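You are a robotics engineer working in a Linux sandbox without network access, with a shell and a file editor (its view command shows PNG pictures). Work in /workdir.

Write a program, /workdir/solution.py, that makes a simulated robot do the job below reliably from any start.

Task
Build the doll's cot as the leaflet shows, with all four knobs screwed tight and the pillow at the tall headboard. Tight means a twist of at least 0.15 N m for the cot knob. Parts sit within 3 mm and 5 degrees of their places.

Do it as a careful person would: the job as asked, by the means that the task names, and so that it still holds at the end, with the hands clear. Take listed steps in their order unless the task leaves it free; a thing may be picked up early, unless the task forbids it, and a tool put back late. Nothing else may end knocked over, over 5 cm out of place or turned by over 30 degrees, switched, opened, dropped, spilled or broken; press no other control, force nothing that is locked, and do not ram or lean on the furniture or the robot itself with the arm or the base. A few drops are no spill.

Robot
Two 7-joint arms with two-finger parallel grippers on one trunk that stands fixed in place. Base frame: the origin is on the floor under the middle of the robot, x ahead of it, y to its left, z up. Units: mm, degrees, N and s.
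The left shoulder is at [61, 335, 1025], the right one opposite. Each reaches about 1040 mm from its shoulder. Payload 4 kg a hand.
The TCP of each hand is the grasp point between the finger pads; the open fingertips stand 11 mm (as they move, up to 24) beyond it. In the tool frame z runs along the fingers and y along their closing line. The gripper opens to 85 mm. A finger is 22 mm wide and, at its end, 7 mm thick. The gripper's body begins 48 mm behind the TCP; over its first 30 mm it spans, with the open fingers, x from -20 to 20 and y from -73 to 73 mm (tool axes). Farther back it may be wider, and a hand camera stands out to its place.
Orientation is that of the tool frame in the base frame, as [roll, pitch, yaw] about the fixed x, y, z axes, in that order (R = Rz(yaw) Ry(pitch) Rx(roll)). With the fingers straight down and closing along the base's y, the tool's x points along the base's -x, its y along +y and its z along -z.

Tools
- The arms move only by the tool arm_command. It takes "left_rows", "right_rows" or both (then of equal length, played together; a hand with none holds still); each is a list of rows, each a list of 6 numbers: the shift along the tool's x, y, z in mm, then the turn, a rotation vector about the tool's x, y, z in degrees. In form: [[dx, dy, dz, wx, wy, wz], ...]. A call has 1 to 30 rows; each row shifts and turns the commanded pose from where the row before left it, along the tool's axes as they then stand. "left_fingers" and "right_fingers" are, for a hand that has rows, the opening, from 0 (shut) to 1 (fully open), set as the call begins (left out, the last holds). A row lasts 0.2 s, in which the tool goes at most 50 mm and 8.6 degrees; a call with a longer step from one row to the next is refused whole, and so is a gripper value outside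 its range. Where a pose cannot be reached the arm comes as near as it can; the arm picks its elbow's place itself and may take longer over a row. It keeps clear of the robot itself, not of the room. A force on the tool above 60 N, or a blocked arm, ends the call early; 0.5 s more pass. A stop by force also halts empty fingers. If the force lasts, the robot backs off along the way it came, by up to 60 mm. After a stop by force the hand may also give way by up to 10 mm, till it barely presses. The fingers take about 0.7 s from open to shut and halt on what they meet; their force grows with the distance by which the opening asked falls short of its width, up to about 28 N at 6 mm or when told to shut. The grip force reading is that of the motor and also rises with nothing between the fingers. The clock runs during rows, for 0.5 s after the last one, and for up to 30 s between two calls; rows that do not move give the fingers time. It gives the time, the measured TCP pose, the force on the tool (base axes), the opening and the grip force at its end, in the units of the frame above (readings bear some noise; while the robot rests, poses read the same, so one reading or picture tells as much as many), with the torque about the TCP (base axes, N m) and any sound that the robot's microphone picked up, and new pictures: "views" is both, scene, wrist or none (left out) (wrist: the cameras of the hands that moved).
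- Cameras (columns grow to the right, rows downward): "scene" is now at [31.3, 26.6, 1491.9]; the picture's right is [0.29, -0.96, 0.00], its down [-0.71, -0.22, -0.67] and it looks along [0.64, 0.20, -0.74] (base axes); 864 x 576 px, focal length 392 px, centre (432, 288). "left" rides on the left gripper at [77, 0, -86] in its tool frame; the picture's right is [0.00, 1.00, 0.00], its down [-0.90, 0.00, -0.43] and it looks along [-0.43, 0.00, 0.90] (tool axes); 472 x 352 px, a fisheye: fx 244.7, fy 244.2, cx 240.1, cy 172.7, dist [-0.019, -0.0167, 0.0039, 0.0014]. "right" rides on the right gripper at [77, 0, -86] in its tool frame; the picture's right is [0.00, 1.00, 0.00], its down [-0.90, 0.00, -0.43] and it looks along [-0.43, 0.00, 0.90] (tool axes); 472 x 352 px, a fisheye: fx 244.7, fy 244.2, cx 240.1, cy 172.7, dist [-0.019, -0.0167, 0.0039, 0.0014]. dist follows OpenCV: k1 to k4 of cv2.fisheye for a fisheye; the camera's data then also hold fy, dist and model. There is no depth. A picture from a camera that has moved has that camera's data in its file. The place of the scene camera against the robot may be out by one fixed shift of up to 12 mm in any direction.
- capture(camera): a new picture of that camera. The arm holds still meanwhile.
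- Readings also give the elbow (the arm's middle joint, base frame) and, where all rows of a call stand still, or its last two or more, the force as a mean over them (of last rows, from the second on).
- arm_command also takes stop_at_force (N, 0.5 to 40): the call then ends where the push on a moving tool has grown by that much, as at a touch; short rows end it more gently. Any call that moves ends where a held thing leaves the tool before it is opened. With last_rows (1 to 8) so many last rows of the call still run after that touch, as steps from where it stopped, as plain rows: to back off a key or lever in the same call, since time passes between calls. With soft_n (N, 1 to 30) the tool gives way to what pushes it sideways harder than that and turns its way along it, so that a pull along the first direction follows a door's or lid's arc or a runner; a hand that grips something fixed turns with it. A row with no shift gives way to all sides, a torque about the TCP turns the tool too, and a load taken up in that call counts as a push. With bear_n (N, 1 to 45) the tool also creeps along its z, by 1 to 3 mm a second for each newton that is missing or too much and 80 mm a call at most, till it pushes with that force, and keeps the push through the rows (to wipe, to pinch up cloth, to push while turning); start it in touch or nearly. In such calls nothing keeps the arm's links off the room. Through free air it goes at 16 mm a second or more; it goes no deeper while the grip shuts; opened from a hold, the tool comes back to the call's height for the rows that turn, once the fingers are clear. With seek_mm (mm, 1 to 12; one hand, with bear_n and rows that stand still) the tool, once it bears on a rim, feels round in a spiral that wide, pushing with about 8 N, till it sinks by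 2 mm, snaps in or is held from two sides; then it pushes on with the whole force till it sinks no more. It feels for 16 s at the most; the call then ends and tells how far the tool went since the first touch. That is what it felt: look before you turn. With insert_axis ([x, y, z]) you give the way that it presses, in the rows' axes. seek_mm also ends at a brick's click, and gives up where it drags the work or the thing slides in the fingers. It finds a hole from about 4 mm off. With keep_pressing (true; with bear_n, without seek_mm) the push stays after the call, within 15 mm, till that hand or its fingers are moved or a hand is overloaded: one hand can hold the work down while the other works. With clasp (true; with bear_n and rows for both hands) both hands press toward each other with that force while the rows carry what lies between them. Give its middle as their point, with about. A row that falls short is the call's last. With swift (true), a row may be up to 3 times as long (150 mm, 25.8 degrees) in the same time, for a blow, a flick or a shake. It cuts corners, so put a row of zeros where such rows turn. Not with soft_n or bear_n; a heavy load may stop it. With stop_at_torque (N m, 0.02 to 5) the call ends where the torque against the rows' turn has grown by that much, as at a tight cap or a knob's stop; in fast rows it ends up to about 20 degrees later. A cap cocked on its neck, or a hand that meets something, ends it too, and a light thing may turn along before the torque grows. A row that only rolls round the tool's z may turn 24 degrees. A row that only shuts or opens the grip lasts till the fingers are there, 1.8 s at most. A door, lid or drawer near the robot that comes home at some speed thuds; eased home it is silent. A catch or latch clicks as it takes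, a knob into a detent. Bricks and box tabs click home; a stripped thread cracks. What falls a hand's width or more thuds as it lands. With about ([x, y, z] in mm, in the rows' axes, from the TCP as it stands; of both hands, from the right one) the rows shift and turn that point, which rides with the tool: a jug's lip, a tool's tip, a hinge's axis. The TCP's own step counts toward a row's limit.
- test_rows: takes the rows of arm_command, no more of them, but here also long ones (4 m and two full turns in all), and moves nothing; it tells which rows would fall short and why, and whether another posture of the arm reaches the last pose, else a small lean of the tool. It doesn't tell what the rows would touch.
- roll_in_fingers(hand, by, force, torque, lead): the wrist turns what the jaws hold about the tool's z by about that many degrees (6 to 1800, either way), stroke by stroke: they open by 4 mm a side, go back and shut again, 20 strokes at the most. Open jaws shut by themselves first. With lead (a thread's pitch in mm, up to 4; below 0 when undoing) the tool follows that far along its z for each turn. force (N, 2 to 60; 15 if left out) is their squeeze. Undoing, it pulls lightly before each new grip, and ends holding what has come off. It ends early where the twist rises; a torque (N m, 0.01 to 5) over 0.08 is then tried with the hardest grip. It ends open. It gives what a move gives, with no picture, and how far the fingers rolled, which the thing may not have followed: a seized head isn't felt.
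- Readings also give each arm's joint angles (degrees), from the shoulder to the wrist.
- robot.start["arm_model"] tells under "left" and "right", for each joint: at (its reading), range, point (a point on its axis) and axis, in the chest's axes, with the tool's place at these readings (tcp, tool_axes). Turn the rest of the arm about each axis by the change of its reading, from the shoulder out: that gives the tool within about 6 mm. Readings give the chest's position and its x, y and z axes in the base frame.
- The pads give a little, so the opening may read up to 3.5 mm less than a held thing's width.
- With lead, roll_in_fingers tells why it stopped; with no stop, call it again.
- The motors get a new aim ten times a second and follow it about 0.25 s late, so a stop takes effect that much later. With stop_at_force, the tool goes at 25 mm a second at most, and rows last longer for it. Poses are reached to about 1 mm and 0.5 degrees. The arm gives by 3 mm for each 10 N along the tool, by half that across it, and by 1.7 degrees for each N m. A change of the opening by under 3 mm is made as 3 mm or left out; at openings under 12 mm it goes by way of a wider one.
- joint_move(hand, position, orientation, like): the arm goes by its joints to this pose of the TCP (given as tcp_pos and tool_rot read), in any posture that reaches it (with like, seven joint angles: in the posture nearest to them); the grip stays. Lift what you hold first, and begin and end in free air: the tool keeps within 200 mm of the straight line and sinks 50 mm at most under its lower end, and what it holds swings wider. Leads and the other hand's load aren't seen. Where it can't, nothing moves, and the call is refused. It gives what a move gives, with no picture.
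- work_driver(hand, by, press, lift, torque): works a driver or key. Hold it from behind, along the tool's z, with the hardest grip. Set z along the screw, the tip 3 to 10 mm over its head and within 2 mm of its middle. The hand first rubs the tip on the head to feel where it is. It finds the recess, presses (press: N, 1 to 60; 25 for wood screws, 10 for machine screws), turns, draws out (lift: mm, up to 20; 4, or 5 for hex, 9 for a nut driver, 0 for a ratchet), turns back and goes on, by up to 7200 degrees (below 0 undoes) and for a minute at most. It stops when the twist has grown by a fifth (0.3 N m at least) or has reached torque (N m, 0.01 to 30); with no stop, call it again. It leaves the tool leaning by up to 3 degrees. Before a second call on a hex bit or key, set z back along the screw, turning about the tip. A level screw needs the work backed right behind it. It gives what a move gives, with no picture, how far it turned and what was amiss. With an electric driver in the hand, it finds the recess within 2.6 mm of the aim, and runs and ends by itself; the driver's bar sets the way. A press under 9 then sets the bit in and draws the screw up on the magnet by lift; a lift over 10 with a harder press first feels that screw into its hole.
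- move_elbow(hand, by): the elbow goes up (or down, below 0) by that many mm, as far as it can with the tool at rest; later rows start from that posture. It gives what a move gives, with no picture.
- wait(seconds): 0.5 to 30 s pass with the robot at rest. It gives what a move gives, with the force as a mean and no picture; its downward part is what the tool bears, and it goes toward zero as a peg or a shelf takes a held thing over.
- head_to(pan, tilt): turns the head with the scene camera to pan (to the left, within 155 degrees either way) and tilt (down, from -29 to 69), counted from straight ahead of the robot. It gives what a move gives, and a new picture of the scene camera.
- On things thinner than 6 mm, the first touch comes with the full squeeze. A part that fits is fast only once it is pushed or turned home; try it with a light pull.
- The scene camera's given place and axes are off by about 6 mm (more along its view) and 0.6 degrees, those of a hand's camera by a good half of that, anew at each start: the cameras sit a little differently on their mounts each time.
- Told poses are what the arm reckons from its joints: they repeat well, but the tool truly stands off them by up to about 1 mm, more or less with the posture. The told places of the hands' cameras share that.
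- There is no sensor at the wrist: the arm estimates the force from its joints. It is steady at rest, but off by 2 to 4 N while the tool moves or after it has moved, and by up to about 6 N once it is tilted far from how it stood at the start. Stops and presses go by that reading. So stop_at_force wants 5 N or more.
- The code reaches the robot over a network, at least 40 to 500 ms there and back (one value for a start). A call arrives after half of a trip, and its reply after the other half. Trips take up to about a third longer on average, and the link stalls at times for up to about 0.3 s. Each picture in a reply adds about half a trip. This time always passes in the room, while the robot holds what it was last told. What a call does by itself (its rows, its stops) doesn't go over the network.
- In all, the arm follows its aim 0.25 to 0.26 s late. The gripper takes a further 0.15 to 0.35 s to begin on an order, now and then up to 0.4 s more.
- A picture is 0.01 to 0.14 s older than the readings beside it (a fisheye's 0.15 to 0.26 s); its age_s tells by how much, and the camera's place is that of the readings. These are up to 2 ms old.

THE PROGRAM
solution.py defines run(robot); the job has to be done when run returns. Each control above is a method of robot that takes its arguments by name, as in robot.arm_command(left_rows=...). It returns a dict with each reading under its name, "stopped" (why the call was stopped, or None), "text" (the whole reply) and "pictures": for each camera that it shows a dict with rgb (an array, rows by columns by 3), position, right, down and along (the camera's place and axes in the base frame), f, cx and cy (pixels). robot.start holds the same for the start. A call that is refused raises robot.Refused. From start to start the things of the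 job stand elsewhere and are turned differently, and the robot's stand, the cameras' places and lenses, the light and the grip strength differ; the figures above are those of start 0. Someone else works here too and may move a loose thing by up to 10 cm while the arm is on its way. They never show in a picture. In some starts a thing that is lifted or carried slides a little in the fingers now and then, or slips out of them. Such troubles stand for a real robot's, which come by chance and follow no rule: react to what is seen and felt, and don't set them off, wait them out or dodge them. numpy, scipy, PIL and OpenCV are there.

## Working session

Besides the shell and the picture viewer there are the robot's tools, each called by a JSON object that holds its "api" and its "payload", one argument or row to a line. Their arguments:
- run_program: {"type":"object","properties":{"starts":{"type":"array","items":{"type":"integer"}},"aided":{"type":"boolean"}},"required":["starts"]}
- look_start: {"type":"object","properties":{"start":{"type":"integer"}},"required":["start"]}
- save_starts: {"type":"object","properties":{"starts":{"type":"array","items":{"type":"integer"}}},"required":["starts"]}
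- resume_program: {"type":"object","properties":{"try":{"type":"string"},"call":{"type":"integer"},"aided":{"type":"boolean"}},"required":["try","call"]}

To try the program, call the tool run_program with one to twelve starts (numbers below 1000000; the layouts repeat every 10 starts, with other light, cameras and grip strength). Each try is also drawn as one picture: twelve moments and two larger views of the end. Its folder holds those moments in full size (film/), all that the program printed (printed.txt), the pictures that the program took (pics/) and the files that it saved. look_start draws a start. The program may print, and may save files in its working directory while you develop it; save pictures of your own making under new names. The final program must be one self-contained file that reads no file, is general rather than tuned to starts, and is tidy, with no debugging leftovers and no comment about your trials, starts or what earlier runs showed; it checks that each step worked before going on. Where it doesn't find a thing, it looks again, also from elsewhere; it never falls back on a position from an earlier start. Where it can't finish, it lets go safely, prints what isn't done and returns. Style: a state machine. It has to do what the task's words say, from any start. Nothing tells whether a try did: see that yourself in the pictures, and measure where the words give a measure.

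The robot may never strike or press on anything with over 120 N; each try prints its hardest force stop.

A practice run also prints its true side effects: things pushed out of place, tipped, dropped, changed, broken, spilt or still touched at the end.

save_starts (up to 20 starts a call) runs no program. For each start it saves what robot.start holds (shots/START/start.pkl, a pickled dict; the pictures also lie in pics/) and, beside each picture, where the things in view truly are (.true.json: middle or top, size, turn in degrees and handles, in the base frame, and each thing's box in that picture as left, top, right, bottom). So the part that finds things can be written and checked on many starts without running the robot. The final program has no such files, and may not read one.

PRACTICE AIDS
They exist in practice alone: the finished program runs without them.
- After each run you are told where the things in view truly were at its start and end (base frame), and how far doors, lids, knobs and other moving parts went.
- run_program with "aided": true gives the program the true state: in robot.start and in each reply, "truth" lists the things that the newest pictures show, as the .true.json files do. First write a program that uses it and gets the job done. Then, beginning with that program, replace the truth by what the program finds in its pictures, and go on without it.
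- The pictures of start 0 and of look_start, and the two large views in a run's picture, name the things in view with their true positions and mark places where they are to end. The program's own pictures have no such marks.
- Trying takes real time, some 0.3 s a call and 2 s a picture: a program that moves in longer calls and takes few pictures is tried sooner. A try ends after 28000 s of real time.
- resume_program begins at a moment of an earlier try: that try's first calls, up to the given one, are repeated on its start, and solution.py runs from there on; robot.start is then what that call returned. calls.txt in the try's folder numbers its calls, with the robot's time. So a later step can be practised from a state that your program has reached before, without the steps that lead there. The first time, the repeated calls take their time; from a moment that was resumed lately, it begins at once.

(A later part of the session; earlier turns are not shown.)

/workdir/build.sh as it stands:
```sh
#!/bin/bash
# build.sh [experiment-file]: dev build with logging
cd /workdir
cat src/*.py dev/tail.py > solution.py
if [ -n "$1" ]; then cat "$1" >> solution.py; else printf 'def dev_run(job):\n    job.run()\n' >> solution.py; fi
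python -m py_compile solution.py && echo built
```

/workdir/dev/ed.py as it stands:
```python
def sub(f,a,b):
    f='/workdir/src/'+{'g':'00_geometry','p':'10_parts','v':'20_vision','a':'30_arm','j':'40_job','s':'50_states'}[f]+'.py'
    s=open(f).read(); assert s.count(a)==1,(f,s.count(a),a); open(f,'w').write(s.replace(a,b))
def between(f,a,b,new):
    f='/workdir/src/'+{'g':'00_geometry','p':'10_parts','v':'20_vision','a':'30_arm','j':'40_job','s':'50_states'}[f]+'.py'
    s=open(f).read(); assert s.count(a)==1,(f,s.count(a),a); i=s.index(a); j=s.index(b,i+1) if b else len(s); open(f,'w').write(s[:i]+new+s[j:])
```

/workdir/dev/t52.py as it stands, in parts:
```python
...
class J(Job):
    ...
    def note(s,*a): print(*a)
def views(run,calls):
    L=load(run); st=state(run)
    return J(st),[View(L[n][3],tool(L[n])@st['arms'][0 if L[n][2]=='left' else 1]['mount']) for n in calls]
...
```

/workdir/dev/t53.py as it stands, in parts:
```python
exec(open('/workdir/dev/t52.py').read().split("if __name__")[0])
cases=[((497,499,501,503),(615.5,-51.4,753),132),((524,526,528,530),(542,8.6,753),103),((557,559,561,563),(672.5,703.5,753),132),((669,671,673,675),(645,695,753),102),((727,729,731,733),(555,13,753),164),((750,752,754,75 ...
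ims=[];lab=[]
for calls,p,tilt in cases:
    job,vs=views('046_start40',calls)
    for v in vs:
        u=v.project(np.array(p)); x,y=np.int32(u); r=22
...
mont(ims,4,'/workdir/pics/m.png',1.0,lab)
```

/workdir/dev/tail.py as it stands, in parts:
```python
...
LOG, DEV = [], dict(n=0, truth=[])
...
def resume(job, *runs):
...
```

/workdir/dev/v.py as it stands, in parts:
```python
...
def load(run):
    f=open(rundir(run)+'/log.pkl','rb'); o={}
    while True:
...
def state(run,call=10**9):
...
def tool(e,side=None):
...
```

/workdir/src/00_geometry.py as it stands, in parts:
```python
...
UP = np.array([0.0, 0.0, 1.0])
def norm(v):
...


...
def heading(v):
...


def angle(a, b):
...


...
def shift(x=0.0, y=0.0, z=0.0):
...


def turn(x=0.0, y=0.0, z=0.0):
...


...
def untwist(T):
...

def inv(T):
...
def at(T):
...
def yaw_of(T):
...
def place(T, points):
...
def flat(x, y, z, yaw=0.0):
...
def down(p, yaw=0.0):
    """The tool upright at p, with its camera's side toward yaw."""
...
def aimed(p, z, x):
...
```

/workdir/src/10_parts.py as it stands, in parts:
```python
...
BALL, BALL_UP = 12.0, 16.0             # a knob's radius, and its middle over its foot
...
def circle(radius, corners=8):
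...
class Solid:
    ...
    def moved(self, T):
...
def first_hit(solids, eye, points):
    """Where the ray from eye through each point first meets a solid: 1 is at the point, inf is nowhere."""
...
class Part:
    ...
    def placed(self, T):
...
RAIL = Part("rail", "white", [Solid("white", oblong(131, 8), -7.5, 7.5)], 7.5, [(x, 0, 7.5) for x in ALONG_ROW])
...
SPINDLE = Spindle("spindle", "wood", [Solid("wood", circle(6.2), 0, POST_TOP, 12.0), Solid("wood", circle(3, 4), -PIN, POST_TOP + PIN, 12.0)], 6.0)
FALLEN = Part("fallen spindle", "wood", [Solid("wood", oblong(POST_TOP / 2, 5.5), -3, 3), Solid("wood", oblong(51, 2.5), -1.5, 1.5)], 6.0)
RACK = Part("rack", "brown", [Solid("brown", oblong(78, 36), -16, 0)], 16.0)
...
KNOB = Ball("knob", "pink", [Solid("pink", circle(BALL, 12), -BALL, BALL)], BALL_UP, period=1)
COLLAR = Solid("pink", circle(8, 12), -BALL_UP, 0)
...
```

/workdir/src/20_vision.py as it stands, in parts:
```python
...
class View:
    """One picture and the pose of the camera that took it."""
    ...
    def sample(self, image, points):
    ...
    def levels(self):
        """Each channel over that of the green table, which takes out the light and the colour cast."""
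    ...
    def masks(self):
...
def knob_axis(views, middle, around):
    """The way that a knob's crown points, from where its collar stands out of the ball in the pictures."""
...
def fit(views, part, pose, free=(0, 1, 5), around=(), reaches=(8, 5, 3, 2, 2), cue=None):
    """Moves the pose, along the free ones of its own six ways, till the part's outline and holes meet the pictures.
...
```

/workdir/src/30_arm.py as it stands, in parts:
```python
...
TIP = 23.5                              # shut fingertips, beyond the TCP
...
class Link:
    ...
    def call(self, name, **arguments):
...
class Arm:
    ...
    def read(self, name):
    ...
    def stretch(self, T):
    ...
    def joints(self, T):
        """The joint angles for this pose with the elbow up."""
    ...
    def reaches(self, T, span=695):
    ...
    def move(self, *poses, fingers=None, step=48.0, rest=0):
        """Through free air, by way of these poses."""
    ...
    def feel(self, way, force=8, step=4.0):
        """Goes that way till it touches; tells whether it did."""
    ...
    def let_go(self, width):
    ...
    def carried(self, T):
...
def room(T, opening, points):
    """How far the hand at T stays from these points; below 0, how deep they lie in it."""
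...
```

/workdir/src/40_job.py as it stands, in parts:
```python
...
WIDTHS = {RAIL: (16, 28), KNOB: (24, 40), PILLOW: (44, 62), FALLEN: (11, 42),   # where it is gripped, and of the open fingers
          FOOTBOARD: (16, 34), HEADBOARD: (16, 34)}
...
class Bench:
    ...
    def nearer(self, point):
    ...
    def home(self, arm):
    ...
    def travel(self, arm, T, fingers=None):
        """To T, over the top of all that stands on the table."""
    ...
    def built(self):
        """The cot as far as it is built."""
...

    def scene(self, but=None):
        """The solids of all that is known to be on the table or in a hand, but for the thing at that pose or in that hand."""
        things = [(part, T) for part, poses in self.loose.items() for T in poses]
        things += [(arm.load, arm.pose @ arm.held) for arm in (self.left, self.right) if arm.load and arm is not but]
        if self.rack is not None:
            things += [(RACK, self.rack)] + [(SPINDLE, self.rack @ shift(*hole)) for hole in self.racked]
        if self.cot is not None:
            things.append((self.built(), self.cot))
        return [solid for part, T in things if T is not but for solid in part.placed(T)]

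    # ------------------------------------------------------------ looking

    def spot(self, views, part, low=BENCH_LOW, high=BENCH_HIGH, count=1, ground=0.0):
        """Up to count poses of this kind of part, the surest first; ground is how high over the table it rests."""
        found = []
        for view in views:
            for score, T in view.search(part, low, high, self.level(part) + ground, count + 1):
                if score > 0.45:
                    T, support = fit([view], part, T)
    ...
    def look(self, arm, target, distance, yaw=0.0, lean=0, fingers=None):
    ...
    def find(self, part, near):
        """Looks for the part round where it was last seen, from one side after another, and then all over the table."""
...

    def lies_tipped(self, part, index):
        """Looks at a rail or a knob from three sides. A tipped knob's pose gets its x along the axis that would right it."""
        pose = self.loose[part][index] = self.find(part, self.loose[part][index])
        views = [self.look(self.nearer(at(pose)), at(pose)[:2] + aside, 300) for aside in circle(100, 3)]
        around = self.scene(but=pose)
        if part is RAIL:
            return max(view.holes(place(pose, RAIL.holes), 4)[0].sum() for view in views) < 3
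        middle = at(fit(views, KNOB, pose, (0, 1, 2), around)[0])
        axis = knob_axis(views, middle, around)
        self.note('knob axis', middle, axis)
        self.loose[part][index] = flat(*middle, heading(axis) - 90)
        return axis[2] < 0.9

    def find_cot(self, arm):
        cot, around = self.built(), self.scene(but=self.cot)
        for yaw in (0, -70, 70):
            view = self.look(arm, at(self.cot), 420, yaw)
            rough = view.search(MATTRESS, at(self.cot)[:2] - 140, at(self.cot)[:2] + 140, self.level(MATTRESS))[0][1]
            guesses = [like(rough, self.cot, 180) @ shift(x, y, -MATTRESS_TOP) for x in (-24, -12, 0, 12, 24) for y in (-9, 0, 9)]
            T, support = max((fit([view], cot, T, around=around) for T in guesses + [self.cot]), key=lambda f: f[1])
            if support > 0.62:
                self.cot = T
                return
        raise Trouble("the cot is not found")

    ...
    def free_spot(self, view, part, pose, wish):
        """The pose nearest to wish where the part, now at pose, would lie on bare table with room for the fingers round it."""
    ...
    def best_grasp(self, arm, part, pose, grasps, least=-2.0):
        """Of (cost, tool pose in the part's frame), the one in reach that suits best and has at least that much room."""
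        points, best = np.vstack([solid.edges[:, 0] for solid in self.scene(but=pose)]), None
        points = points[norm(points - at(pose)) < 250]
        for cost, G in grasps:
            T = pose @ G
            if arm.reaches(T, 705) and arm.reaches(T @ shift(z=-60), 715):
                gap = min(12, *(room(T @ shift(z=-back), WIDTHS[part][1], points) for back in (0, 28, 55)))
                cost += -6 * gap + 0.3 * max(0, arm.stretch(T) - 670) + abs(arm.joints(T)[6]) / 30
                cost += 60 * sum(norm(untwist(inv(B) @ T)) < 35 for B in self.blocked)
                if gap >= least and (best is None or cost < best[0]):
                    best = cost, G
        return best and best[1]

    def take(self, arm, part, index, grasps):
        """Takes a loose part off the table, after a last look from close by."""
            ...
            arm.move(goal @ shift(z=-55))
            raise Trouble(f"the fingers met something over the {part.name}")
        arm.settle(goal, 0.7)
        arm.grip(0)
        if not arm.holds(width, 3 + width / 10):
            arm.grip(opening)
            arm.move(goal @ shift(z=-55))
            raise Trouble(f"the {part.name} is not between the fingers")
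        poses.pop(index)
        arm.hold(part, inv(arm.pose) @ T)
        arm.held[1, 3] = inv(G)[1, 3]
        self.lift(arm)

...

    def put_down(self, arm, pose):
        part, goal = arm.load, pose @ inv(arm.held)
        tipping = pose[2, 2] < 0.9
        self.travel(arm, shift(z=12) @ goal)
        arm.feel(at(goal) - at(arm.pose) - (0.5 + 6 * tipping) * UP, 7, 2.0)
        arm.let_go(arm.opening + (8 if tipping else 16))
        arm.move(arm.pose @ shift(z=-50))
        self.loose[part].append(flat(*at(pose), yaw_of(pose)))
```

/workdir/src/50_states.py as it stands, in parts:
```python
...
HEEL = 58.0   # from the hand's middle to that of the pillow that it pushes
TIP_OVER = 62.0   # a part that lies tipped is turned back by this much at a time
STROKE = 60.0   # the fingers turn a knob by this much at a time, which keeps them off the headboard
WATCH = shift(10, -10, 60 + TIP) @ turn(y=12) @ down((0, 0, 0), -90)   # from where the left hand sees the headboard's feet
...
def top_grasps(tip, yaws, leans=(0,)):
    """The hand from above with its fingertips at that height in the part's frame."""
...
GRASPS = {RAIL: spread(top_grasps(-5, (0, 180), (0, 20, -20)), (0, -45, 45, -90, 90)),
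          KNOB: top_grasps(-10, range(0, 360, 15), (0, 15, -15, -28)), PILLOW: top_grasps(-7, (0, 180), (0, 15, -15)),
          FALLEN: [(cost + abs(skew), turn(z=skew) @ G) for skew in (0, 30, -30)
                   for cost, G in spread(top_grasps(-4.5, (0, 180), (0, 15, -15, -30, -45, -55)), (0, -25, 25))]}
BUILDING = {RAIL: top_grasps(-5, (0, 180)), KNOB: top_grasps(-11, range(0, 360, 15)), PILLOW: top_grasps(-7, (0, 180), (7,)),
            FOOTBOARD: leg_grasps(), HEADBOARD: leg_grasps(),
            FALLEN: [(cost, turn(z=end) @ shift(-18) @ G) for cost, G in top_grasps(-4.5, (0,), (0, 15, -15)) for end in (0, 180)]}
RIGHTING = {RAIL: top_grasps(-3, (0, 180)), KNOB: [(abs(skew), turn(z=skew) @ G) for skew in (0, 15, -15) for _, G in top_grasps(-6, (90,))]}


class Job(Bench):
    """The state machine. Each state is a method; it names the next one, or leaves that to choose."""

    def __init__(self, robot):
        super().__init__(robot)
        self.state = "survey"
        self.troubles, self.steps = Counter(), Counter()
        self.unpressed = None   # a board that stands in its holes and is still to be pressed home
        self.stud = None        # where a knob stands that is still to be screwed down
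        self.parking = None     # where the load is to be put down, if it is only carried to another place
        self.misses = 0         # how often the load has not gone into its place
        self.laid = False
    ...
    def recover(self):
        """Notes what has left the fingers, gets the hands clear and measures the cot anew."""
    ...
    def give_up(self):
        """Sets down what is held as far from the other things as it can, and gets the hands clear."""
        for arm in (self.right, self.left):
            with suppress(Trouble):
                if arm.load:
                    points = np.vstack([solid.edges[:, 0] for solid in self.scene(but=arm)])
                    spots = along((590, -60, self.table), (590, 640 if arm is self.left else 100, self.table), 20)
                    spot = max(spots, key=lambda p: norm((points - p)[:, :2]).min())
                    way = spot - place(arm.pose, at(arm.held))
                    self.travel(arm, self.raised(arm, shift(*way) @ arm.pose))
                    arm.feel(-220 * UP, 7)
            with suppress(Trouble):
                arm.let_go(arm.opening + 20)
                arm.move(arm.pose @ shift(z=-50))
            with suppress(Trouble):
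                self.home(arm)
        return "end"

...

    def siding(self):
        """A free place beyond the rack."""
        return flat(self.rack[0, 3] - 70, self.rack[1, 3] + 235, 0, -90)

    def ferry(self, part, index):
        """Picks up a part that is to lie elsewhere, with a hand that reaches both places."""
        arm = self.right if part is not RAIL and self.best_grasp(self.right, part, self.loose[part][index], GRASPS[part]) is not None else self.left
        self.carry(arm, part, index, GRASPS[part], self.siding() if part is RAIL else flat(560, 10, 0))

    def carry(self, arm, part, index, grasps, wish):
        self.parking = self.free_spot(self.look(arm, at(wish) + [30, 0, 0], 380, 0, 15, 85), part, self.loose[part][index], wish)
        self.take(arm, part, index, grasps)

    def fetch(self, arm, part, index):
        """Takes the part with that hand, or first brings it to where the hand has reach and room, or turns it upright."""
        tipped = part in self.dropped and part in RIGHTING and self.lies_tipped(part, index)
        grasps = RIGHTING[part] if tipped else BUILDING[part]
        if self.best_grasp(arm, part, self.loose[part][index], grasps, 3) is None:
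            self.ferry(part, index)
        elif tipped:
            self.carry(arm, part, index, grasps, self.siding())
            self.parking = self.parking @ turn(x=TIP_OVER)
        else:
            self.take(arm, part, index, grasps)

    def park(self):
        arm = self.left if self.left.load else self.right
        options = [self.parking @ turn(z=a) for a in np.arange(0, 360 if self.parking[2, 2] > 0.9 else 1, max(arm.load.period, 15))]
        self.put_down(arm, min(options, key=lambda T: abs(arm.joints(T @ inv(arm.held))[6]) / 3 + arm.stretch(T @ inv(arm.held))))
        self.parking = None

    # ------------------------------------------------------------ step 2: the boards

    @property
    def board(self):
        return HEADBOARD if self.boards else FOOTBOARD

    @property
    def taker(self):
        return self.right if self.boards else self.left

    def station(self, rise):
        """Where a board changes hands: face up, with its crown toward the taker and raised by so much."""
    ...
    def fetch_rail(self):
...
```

View /workdir/pics/m.png

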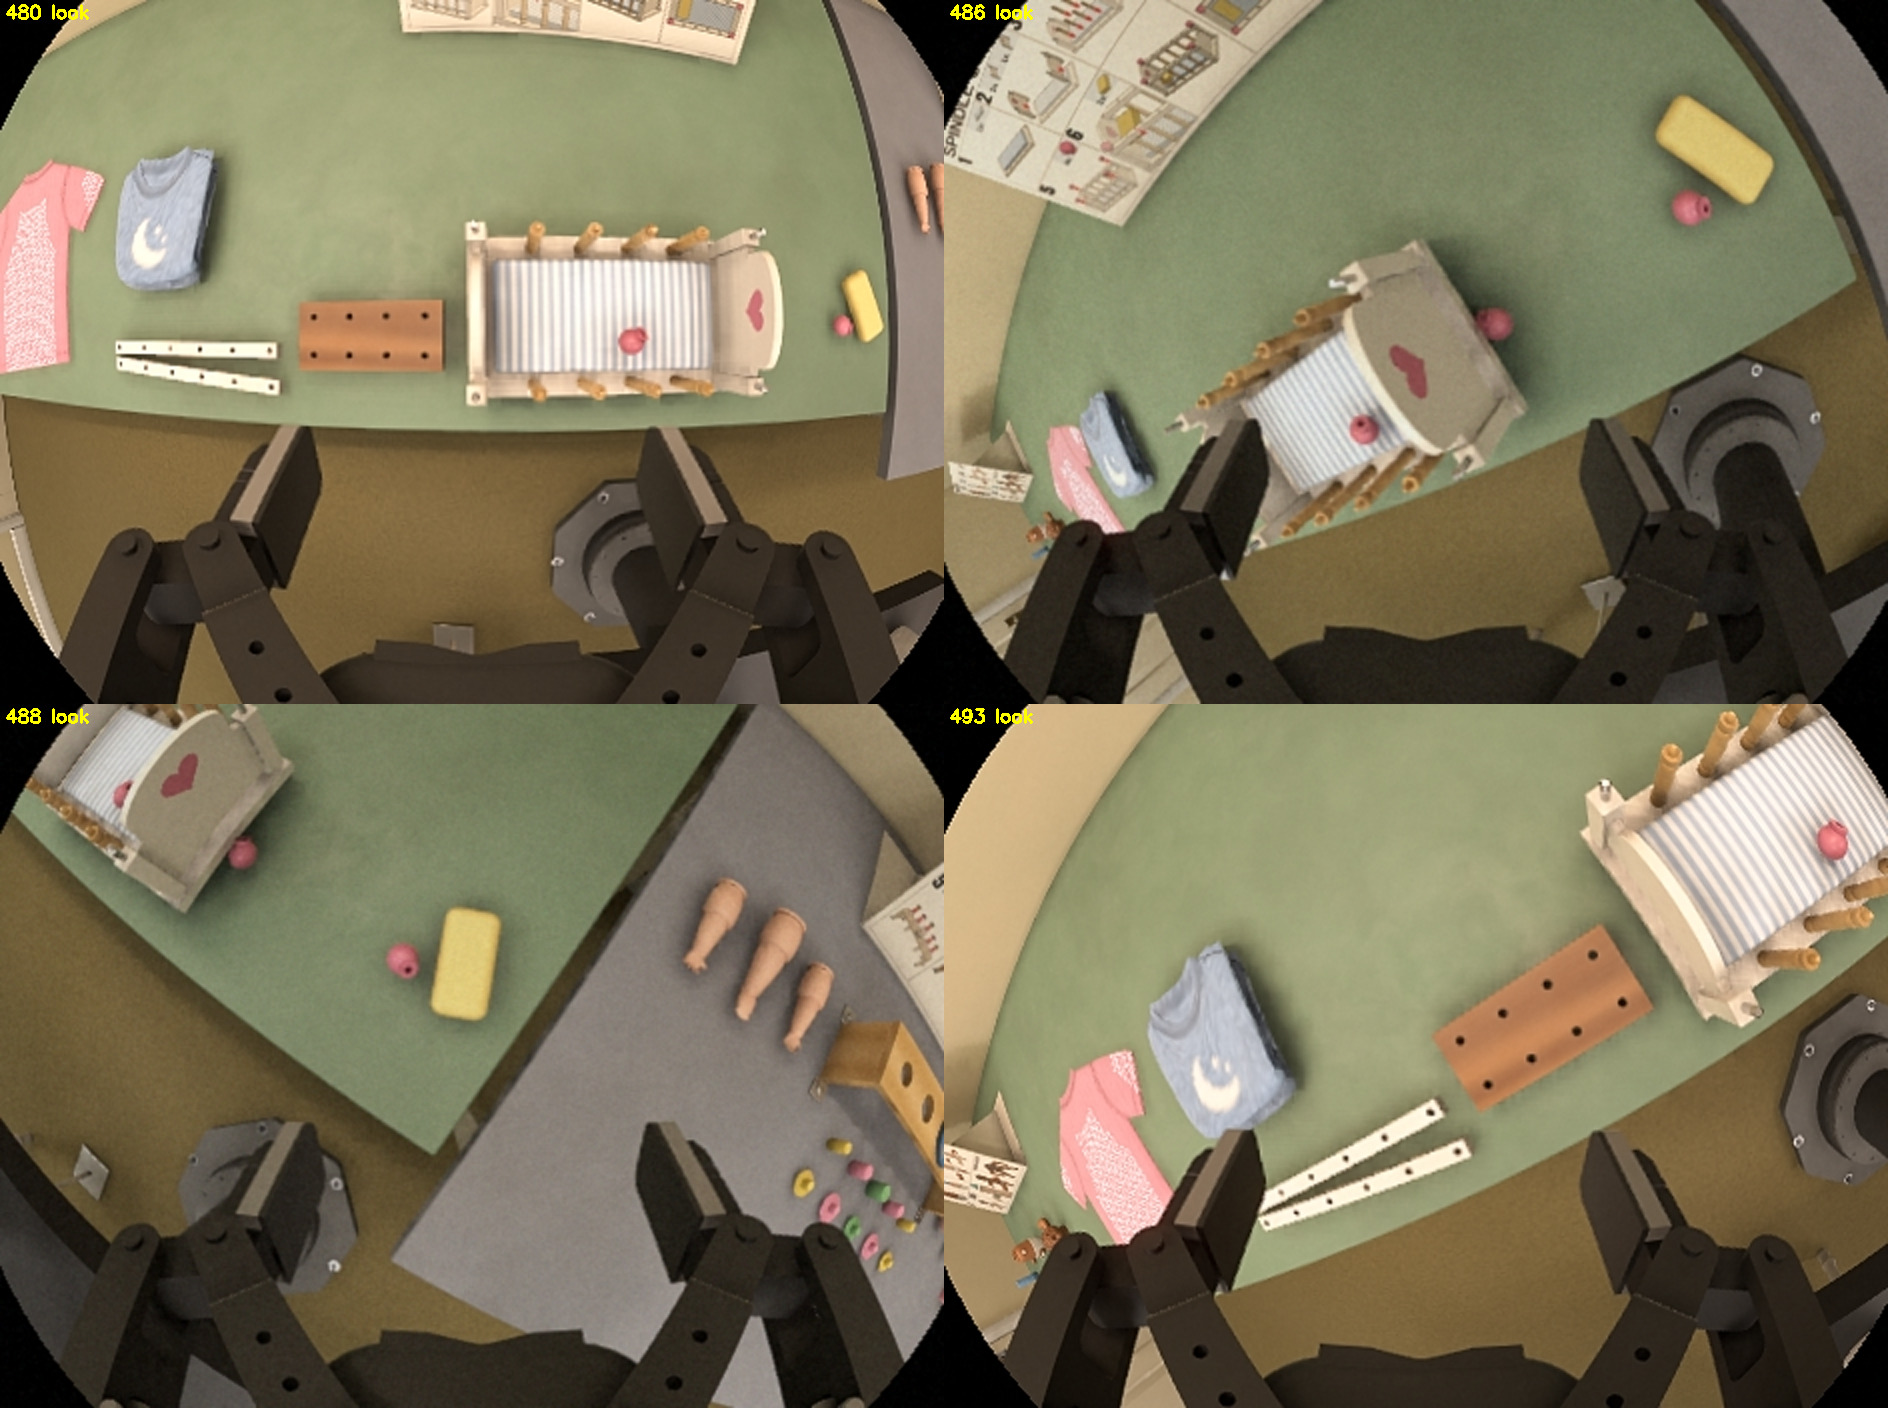

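```bash
cd /workdir && sed -i '2d' dev/t52.py && python dev/t53.py
```

```text
(no output)
```

View /workdir/pics/m.png

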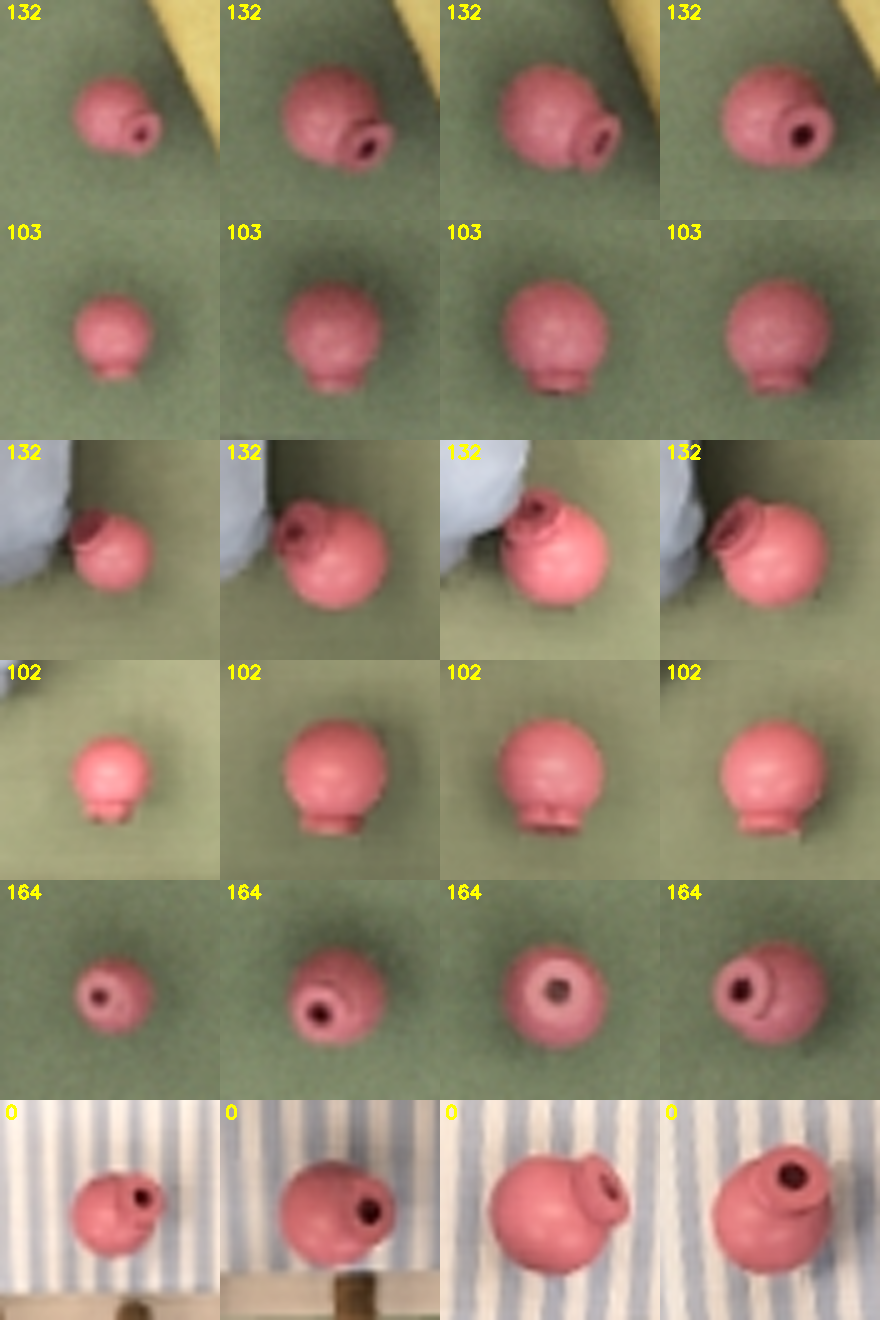

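```bash
cd /workdir && mkdir -p old/src_ctx9a && cp src/*.py old/src_ctx9a/
cd dev && cat > /tmp/ed1.py <<'EOF'
exec(open('ed.py').read())
between('v','def knob_axis','def drawn','''def knob_axis(views, middle, around):
    """The way that a knob's crown points, from where its collar stands out of the ball and where its dark hole shows."""
    poses = [flat(*middle, yaw) @ turn(x=-tilt) for tilt in (0, *range(70, 180, 8)) for yaw in range(0, 360, 6 if tilt else 360)]
    axes, scores = np.array(poses)[:, :3, 2], np.zeros(len(poses))
    for view in views:
        facing = aimed(middle, view.eye - middle, (1, 0.3, 0.2))
        ring = np.vstack([circle(radius, 60) for radius in np.arange(BALL + 1, BALL + 7)])
        ring = place(facing, np.c_[ring, np.zeros(len(ring))])
        pink = (2 * view.sample(view.masks["pink"], ring) - 1) * view.sample(view.masks["clear"], ring)
        pink *= first_hit(around, view.eye, ring) > 1
        scores += [pink @ np.isfinite(first_hit([COLLAR.moved(T)], view.eye, ring)) for T in poses]
        if first_hit(around, view.eye, middle[None])[0] > 1:
            ball = np.median(view.sample(view.levels[..., 0], place(facing, np.c_[circle(8, 24), np.zeros(24)])))
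            hole = view.sample(view.levels[..., 0], middle - BALL_UP * axes)
            scores += 60 * np.maximum(-axes @ facing[:3, 2], 0) * (0.8 - hole / ball)
    return axes[scores.argmax()]


''')
EOF
python /tmp/ed1.py && cd .. && cat > dev/t54.py <<'EOF'
exec(open('/workdir/dev/t52.py').read().split("if __name__")[0])
import time
cases=[((499,501,503),(615.5,-51.4,753),132),((526,528,530),(542,8.6,753),103),((559,561,563),(672.5,703.5,753),132),((639,641,643),(556,6,753),132),((671,673,675),(645,695,753),102),((701,703,705),(613,121,753),132),((729,731,733),(555,13,753),164),((752,754,756),(595,247,801),-1),((778,780,782),(568,7,753),-1),((807,809,811),(553,754,768),165)]
for calls,p,tilt in cases:
    job,vs=views('046_start40',calls); job.loose[KNOB]=[]; known=job.scene(); t=time.time()
    T,s=fit(vs,KNOB,flat(*p),(0,1,2),known); a=knob_axis(vs,at(T),known); print(tilt,at(T),round(s,2),round(angle(a,UP)),round(heading(a)),round(time.time()-t,1))
# upright knobs from overviews
for run in ('040_start40','040_start45','040_start47','040_start53','040_start56'):
    L=load(run); st=state(run,60)
    ns=[n for n in L if 'overview' in L[n][1] or 'seek' in L[n][1] or 'calibrate' in L[n][1]][:10]
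    job=J(st); vs=[View(L[n][3],tool(L[n])@st['arms'][L[n][2]=='right']['mount']) for n in ns]
    for P in job.loose[KNOB]:
        good=sorted([v for v in vs if v.sample(v.masks['pink'],at(P)[None])[0]>0.5],key=lambda v:norm(v.eye-at(P)))[:3]
        known=job.scene(but=P)
        T,s=fit(good,KNOB,P,(0,1,2),known); a=knob_axis(good,at(T),known); print(run,len(good),at(T),round(s,2),round(angle(a,UP)),round(heading(a)))
EOF
python dev/t54.py
```

```text
Traceback (most recent call last):
  File "/workdir/dev/t54.py", line 5, in <module>
    job,vs=views('046_start40',calls); job.loose[KNOB]=[]; known=job.scene(); t=time.time()
                                                                 ~~~~~~~~~^^
  File "/workdir/src/40_job.py", line 85, in scene
    things += [(arm.load, arm.pose @ arm.held) for arm in (self.left, self.right) if arm.load and arm is not but]
                          ^^^^^^^^
  File "/workdir/src/30_arm.py", line 43, in pose
    return frame(self.read("tcp_pos"), Rotation.from_euler("xyz", self.read("tool_rot"), degrees=True).as_matrix())
                 ~~~~~~~~~^^^^^^^^^^^
  File "/workdir/src/30_arm.py", line 39, in read
    return self.link.readings[f"{self.side}_{name}"]
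           ~~~~~~~~~~~~~~~~~~^^^^^^^^^^^^^^^^^^^^^^^
KeyError: 'left_tcp_pos'
```

```bash
cd /workdir && sed -i 's/job.loose\[KNOB\]=\[\]; known/job.loose[KNOB]=[]; job.left.load=job.right.load=None; known/; s/    job=J(st); vs=/    job=J(st); job.left.load=job.right.load=None; vs=/' dev/t54.py && python dev/t54.py
```

```text
132 [615.52 -51.41 753.46] 0.82 134 66 0.2
103 [542.35   8.61 753.17] 0.76 94 6 0.2
132 [672.54 703.51 753.59] 0.8 142 -144 0.2
132 [555.92   7.   753.08] 0.84 134 102 0.2
102 [645.42 695.28 753.2 ] 0.76 94 0 0.2
132 [612.83 120.37 751.71] 0.87 134 -162 0.2
164 [555.04  12.9  753.62] 1.0 166 -126 0.2
-1 [594.79 247.43 800.17] 0.9 142 132 0.2
-1 [568.17   6.93 753.02] 0.89 134 144 0.2
165 [553.72 754.13 768.67] 1.0 166 -90 0.2
040_start40 3 [595.14  53.69 756.01] 0.96 0 0
040_start40 3 [539.51  73.03 757.78] 1.0 0 0
040_start40 3 [556.89  -5.78 755.81] 1.0 0 0
040_start40 3 [681.26  52.36 755.53] 1.01 0 0
040_start45 3 [543.36   4.29 753.85] 1.0 0 0
040_start45 3 [595.41  -0.3  755.17] 1.01 94 -120
040_start45 3 [565.09  79.9  753.78] 0.99 0 0
040_start45 3 [580.1  130.35 753.53] 1.0 0 0
040_start47 3 [623.94 177.43 754.48] 0.9 0 0
040_start47 3 [701.7   38.34 753.28] 1.0 0 0
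040_start47 3 [641.74  17.02 753.98] 1.0 0 0
040_start47 3 [572.41 -34.06 756.21] 1.0 0 0
040_start53 3 [686.6  116.22 755.68] 1.0 0 0
040_start53 3 [667.86  72.13 754.5 ] 1.0 0 0
040_start53 3 [618.92  79.23 754.66] 0.97 0 0
040_start53 3 [570.13  38.17 756.25] 1.0 158 168
040_start56 3 [702.34 136.79 753.36] 1.0 0 0
040_start56 3 [573.77  98.71 755.59] 1.0 150 144
040_start56 3 [616.83   0.41 755.68] 1.02 0 0
040_start56 3 [543.46  33.75 755.33] 1.0 0 0
```

```bash
cd /workdir/dev && cat > /tmp/ed1.py <<'EOF'
exec(open('ed.py').read())
between('v','def knob_axis','def drawn','''def knob_axis(views, middle, around):
    """The way that a knob's crown points, from where its collar stands out of the ball and where its dark hole shows."""
    poses = [flat(*middle, yaw) @ turn(x=-tilt) for tilt in (0, *range(70, 180, 8)) for yaw in range(0, 360, 6 if tilt else 360)]
    axes, scores = np.array(poses)[:, :3, 2], np.zeros(len(poses))
    others = [solid for solid in around if solid.colour == "pink"]
    for view in views:
        facing = aimed(middle, view.eye - middle, (1, 0.3, 0.2))
        ring = np.vstack([circle(radius, 60) for radius in np.arange(BALL + 1, BALL + 7)])
        ring, holes = place(facing, np.c_[ring, np.zeros(len(ring))]), middle - BALL_UP * axes
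        shown = [view.sample(view.masks["clear"], p) * (first_hit(around, view.eye, p) > 1) * np.isinf(first_hit(others, view.eye, p))
                 for p in (ring, holes)]
        pink = (2 * view.sample(view.masks["pink"], ring) - 1) * shown[0]
        scores += [pink @ np.isfinite(first_hit([COLLAR.moved(T)], view.eye, ring)) for T in poses]
        red = view.sample(view.levels[..., 0], holes)
        scores += 60 * shown[1] * np.maximum(-axes @ facing[:3, 2], 0) * (0.7 - red / np.percentile(red, 70))
    return axes[scores.argmax()]


''')
EOF
python /tmp/ed1.py && cd .. && python dev/t54.py
```

```text
132 [615.52 -51.41 753.46] 0.82 134 66 0.3
103 [542.35   8.61 753.17] 0.76 94 6 0.3
132 [672.54 703.51 753.59] 0.8 142 -144 0.3
132 [555.92   7.   753.08] 0.84 134 102 0.2
102 [645.42 695.28 753.2 ] 0.76 94 0 0.2
132 [612.83 120.37 751.71] 0.87 134 -162 0.2
164 [555.04  12.9  753.62] 1.0 166 -126 0.3
-1 [594.79 247.43 800.17] 0.9 142 132 0.2
-1 [568.17   6.93 753.02] 0.89 134 144 0.3
165 [553.72 754.13 768.67] 1.0 166 -90 0.3
040_start40 3 [595.14  53.69 756.01] 0.96 0 0
040_start40 3 [539.51  73.03 757.78] 1.0 0 0
040_start40 3 [556.89  -5.78 755.81] 1.0 0 0
040_start40 3 [681.26  52.36 755.53] 1.01 0 0
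040_start45 3 [543.36   4.29 753.85] 1.0 0 0
040_start45 3 [595.41  -0.3  755.17] 1.01 0 0
040_start45 3 [565.09  79.9  753.78] 0.99 0 0
040_start45 3 [580.1  130.35 753.53] 1.0 0 0
040_start47 3 [623.94 177.43 754.48] 0.9 0 0
040_start47 3 [701.7   38.34 753.28] 1.0 0 0
040_start47 3 [641.74  17.02 753.98] 1.0 0 0
040_start47 3 [572.41 -34.06 756.21] 1.0 0 0
040_start53 3 [686.6  116.22 755.68] 1.0 0 0
040_start53 3 [667.86  72.13 754.5 ] 1.0 0 0
040_start53 3 [618.92  79.23 754.66] 0.97 0 0
040_start53 3 [570.13  38.17 756.25] 1.0 0 0
040_start56 3 [702.34 136.79 753.36] 1.0 0 0
040_start56 3 [573.77  98.71 755.59] 1.0 0 0
040_start56 3 [616.83   0.41 755.68] 1.02 0 0
040_start56 3 [543.46  33.75 755.33] 1.0 0 0
```

```bash
cd /workdir/dev && cat > /tmp/ed1.py <<'EOF'
exec(open('ed.py').read())
between('j','    def scene(self, but=None):','    # ------------------------------------------------------------ looking','''    def standing(self, but=None):
        """The solids of all that is known to be on the table, but for the thing at that pose."""
        things = [(part, T) for part, poses in self.loose.items() for T in poses]
        if self.rack is not None:
            things += [(RACK, self.rack)] + [(SPINDLE, self.rack @ shift(*hole)) for hole in self.racked]
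        if self.cot is not None:
            things.append((self.built(), self.cot))
        return [solid for part, T in things if T is not but for solid in part.placed(T)]

    def clutter(self, but=None):
        return np.vstack([solid.edges[:, 0] for solid in self.standing(but)])

    def scene(self, but=None):
        """The same with what is in the hands, but for the thing at that pose or in that hand."""
        return self.standing(but) + [solid for arm in (self.left, self.right) if arm is not but for solid in arm.carried(arm.pose)]

''')
between('j','    def lies_tipped','    def find_cot','''    def tilt_of(self, part, index):
        """How far a rail or a knob lies tipped, seen from three sides. A knob's pose gets its y toward the crown."""
        pose = self.loose[part][index] = self.find(part, self.loose[part][index])
        views = [self.look(self.nearer(at(pose)), at(pose)[:2] + aside, 300) for aside in circle(100, 3)]
        around = self.scene(but=pose)
        if part is RAIL:
            return 90 * (max(view.holes(place(pose, RAIL.holes), 4)[0].sum() for view in views) < 3)
        middle = at(fit(views, KNOB, pose, (0, 1, 2), around)[0])
        axis = knob_axis(views, middle, around)
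        self.note('knob axis', middle, round(angle(axis, UP)), round(heading(axis)))
        self.loose[part][index] = flat(*middle, heading(axis) - 90)
        return round(angle(axis, UP))

''')
between('j','''        points, best = np.vstack([solid.edges[:, 0] for solid in self.scene(but=pose)]), None''','''        return best and best[1]''','''        points, best = self.clutter(but=pose), None
        points = points[norm(points - at(pose)) < 250]
        for cost, G in grasps:
            T = pose @ G
            if arm.reaches(T, 705) and arm.reaches(T @ shift(z=-60), 715):
                gap = min(12, *(room(T @ shift(z=-back), WIDTHS[part][1], points) for back in (0, 28, 55)))
                gap -= 10 * sum(norm(untwist(inv(B) @ T)) < 35 for B in self.blocked)
                cost += -6 * gap + 0.3 * max(0, arm.stretch(T) - 670) + abs(arm.joints(T)[6]) / 30
                if gap >= least and (best is None or cost < best[0]):
                    best = cost, G
''')
sub('j','''        poses.pop(index)
''','''        poses.pop(index)
        self.blocked.clear()
''')
between('j','    def put_down',None,'''    def put_down(self, arm, pose):
        part, goal = arm.load, pose @ inv(arm.held)
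        unsure = part in self.dropped
        self.travel(arm, shift(z=30 if unsure else 12) @ goal)
        arm.feel(at(goal) - at(arm.pose) - (7 if unsure else 0.5) * UP, 7, 2.0)
        arm.let_go(arm.opening + 16)
        arm.move(arm.pose @ shift(z=-50))
        self.loose[part].append(pose)
''')
sub('s','''TIP_OVER = 62.0   # a part that lies tipped is turned back by this much at a time
''','''ON_SIDE = 103.0   # a knob that lies on its side is tipped by this much
TIP_OVER = {RAIL: 62.0, KNOB: 90.0}   # turned back by this much, a part that lies on its side falls upright
''')
between('s','RIGHTING = {','\n\n\nclass Job','''RIGHTING = {RAIL: top_grasps(-3, (0, 180)), KNOB: [(0, turn(x=-25) @ down((0, 0, TIP - 5), 90))]}''')
sub('s','''                    points = np.vstack([solid.edges[:, 0] for solid in self.scene(but=arm)])
''','''                    points = self.clutter()
''')
between('s','    def siding(self):','    # ------------------------------------------------------------ step 2','''    def ferry(self, part, index):
        """Picks up a part that is to lie elsewhere, with a hand that reaches both places."""
        arm = self.right if part is not RAIL and self.best_grasp(self.right, part, self.loose[part][index], GRASPS[part]) is not None else self.left
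        self.carry(arm, part, index, GRASPS[part])

    def carry(self, arm, part, index, grasps):
        """Finds a free place, for a rail beyond the rack and for the rest between the hands, and picks the part up."""
        wish = flat(self.rack[0, 3] - 70, self.rack[1, 3] + 235, 0, -90) if part is RAIL else flat(560, 10, 0)
        self.parking = self.free_spot(self.look(arm, at(wish) + [30, 0, 0], 380, 0, 15, 85), part, self.loose[part][index], wish)
        self.take(arm, part, index, grasps)

    def fetch(self, arm, part, index):
        """Takes the part with that hand, or first brings it to where the hand has reach and room, or turns it upright."""
        tilt = self.tilt_of(part, index) if part in self.dropped and part in RIGHTING else 0
        grasps = RIGHTING[part] if tilt else BUILDING[part]
        if self.best_grasp(arm, part, self.loose[part][index], grasps, 3) is None:
            self.ferry(part, index)
        elif tilt:
            self.carry(arm, part, index, grasps)
            arm.held = arm.held @ turn(x=ON_SIDE - tilt if tilt > ON_SIDE + 15 else -TIP_OVER[part])
        else:
            self.take(arm, part, index, grasps)

    def park(self):
        """Puts the load down, turned so that the hand has reach and room; a dropped knob also so that it can be righted."""
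        arm = self.left if self.left.load else self.right
        part, points = arm.load, self.clutter()

        def cost(pose):
            T = pose @ inv(arm.held)
            faults = 2 * (not arm.reaches(T, 715)) + 2 * (room(T, arm.opening + 16, points) < 0)
            faults += part is KNOB and part in self.dropped and self.best_grasp(self.left, part, pose, RIGHTING[part], 5) is None
            return 500 * faults + abs(arm.joints(T)[6]) / 3 + arm.stretch(T)

        self.put_down(arm, min((self.parking @ turn(z=a) for a in range(0, 360, max(part.period, 15))), key=cost))
        self.parking = None

''')
EOF
python /tmp/ed1.py && cd .. && cat > dev/e13.py <<'EOF'
def shown(job,kind):
    job.link.call('capture',camera='scene')
    print('   TRUE',' '.join(f"({t['centre'][0]:.0f},{t['centre'][1]:.0f},{t['centre'][2]:.0f})@{t.get('yaw')}/{t.get('tilt')}" for t in DEV['truth'] if kind in t['name']))
def dev_run(job):
    resume(job,'043_start40')
    job.loose.setdefault(FALLEN, []); DEV['loud']=1
    job.dropped={KNOB}; job.lost=None; job.parking=None
    job.loose[KNOB]=[flat(615,-52,756),flat(613,121,756),flat(598,240,804)]
    for k in range(3):
        job.loose[KNOB].append(job.loose[KNOB].pop(0))
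        for attempt in range(6):
            try:
                job.fetch(job.left,KNOB,len(job.loose[KNOB])-1)
                if job.parking is None:
                    print('taken upright', job.left.opening)
                    job.put_down(job.left,flat(730,560-80*k,756)); job.loose[KNOB].pop(); job.home(job.left); break
                job.park(); print('parked',at(job.loose[KNOB][-1]),round(yaw_of(job.loose[KNOB][-1])+90),[round(j) for j in job.left.read('joint angles')]); job.home(job.left); shown(job,'knob')
            except Trouble as t:
                print('TROUBLE',t); job.recover()
        else: job.loose[KNOB].pop()
    job.dropped.add(RAIL)
    for attempt in range(4):
        try:
            job.fetch_rail()
            if job.parking is None: print('rail taken'); break
            job.park(); job.home(job.left); shown(job,'rail')
        except Trouble as t:
            print('TROUBLE',t); job.recover()
EOF
./build.sh dev/e13.py
```

```text
built
```

{"api": "resume_program", "payload": {
  "try": "043_start40",
  "call": 494,
  "aided": true
}}

```text
start 40: the program ran to its end; ended at 1587 s after 397 calls; force stops 0; side effects: cot knob on the floor; cot rail is still touched; picture: runs/047_start40/film.png
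truly, at the start (base frame, mm): cot base middle [803.0, 255.0, 764.0], turned -98.0 degrees; cot headboard middle [749.0, 549.0, 748.0], turned -168.0 degrees; cot footboard middle [829.0, -23.0, 748.0], turned -147.0 degrees; cot spindle middle [580.0, 565.0, 798.0], turned -90.0 degrees; cot spindle middle [580.0, 525.0, 798.0], turned -90.0 degrees; cot spindle middle [580.0, 485.0, 798.0], turned -90.0 degrees; cot spindle middle [580.0, 445.0, 798.0], turned -90.0 degrees; cot spindle middle [620.0, 565.0, 798.0], turned -90.0 degrees; cot spindle middle [620.0, 525.0, 798.0], turned -90.0 degrees; cot spindle middle [620.0, 485.0, 798.0], turned -90.0 degrees; cot spindle middle [620.0, 445.0, 798.0], turned -90.0 degrees; cot rail middle [555.0, 241.0, 747.0], turned -78.0 degrees; cot rail middle [632.0, 232.0, 747.0], turned 95.0 degrees; cot pillow middle [641.0, -93.0, 751.0], turned -64.0 degrees; cot knob middle [538.0, 73.0, 754.0], turned 165.0 degrees; cot knob middle [556.0, -6.0, 754.0], turned -109.0 degrees
truly, at the end (base frame, mm): cot base middle [620.0, 267.0, 764.0], turned -89.0 degrees; cot headboard middle [621.0, 145.0, 828.0], turned -89.0 degrees; cot footboard middle [618.0, 389.0, 820.0], turned 90.0 degrees; cot spindle middle [553.0, 338.0, 814.0], turned -90.0 degrees; cot spindle middle [554.0, 242.0, 814.0], turned -89.0 degrees; cot spindle middle [685.0, 339.0, 814.0], turned -89.0 degrees; cot spindle middle [686.0, 243.0, 814.0], turned -89.0 degrees; cot spindle middle [554.0, 290.0, 814.0], turned -90.0 degrees; cot spindle middle [554.0, 194.0, 814.0], turned -89.0 degrees; cot spindle middle [685.0, 292.0, 814.0], turned -90.0 degrees; cot spindle middle [687.0, 196.0, 814.0], turned -89.0 degrees; cot rail middle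 [529.0, 738.0, 747.0], turned 90.0 degrees; cot rail middle [585.0, 741.0, 919.0], turned -91.0 degrees; cot pillow middle [641.0, -93.0, 751.0], turned -64.0 degrees; cot knob middle [729.0, 560.0, 754.0], turned -75.0 degrees; cot knob middle [729.0, 480.0, 754.0], turned -75.0 degrees
restored state of call 494
043_start40 494 fetch_rail 0.24
[502 877.0] knob axis [615.34 -51.47 753.1 ] 134 66
parked [560.    10.   756.22] 270 [-22, 13, -2, 85, 0, 82, 20]
   TRUE (553,14,753)@-32.0/132 (613,121,753)@-101.0/132
[531 927.2] knob axis [553.47  13.5  752.93] 142 -54
parked [560.    10.   756.22] 270 [-22, 13, -2, 85, 0, 82, 20]
   TRUE (559,13,753)@-74.0/166 (613,121,753)@-101.0/132
[555 968.3] knob axis [560.09  12.87 753.61] 166 -102
parked [560.    10.   756.22] 210 [13, 85, -48, 12, 17, 109, 124]
   TRUE (559,11,752)@-94.0/102 (613,121,753)@-101.0/132
[592 1032.9] knob axis [558.92  11.17 752.5 ] 102 -144
parked [560.    10.   756.22] 30 [76, 67, 15, 86, 61, 61, -146]
   TRUE (557,10,754)@-166.0/0 (613,121,753)@-101.0/132
[622 1094.5] knob axis [557.43  10.04 755.38] 0 0
taken upright 24.1
[649 1144.5] knob axis [612.83 120.41 752.05] 134 -162
parked [560.    10.   756.22] 165 [-20, 13, 0, 86, 0, 82, 20]
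   TRUE (729,560,754)@-75.0/0 (570,14,752)@-96.0/99
[680 1200.0] knob axis [569.18  13.77 752.67] 102 -156
parked [560.    10.   756.22] 30 [75, 67, 13, 86, 62, 63, -147]
   TRUE (729,560,754)@-75.0/0 (558,9,754)@-166.0/0
[710 1263.3] knob axis [558.9    8.92 755.69] 0 0
taken upright 24.1
[736 1313.5] knob axis [594.6  247.54 800.31] 134 132
parked [560.    10.   756.22] 165 [33, 51, 2, 72, -1, 57, -62]
   TRUE (729,560,754)@-75.0/0 (729,480,754)@-75.0/0
[761 1358.2] knob axis [565.18  15.59 752.98] 134 -156
parked [560.    10.   756.22] 270 [14, 52, -30, 75, 22, 55, 44]
   TRUE (729,560,754)@-75.0/0 (729,480,754)@-75.0/0
[792 1412.6] knob axis [561.1   10.28 753.45] 110 -90
parked [560.    10.   756.22] 30 [79, 67, 20, 86, 56, 58, -144]
   TRUE (729,560,754)@-75.0/0 (729,480,754)@-75.0/0
[825 1475.3] knob axis [558.41   8.61 755.64] 0 0
taken upright 24.1
   TRUE (529,738,747)@90.0/180 (586,742,747)@-91.0/0
rail taken
END ['rails (2)', 'knobs (4)', 'pillow (1)']
```

```bash
cd /workdir && ./build.sh
```

```text
built
```

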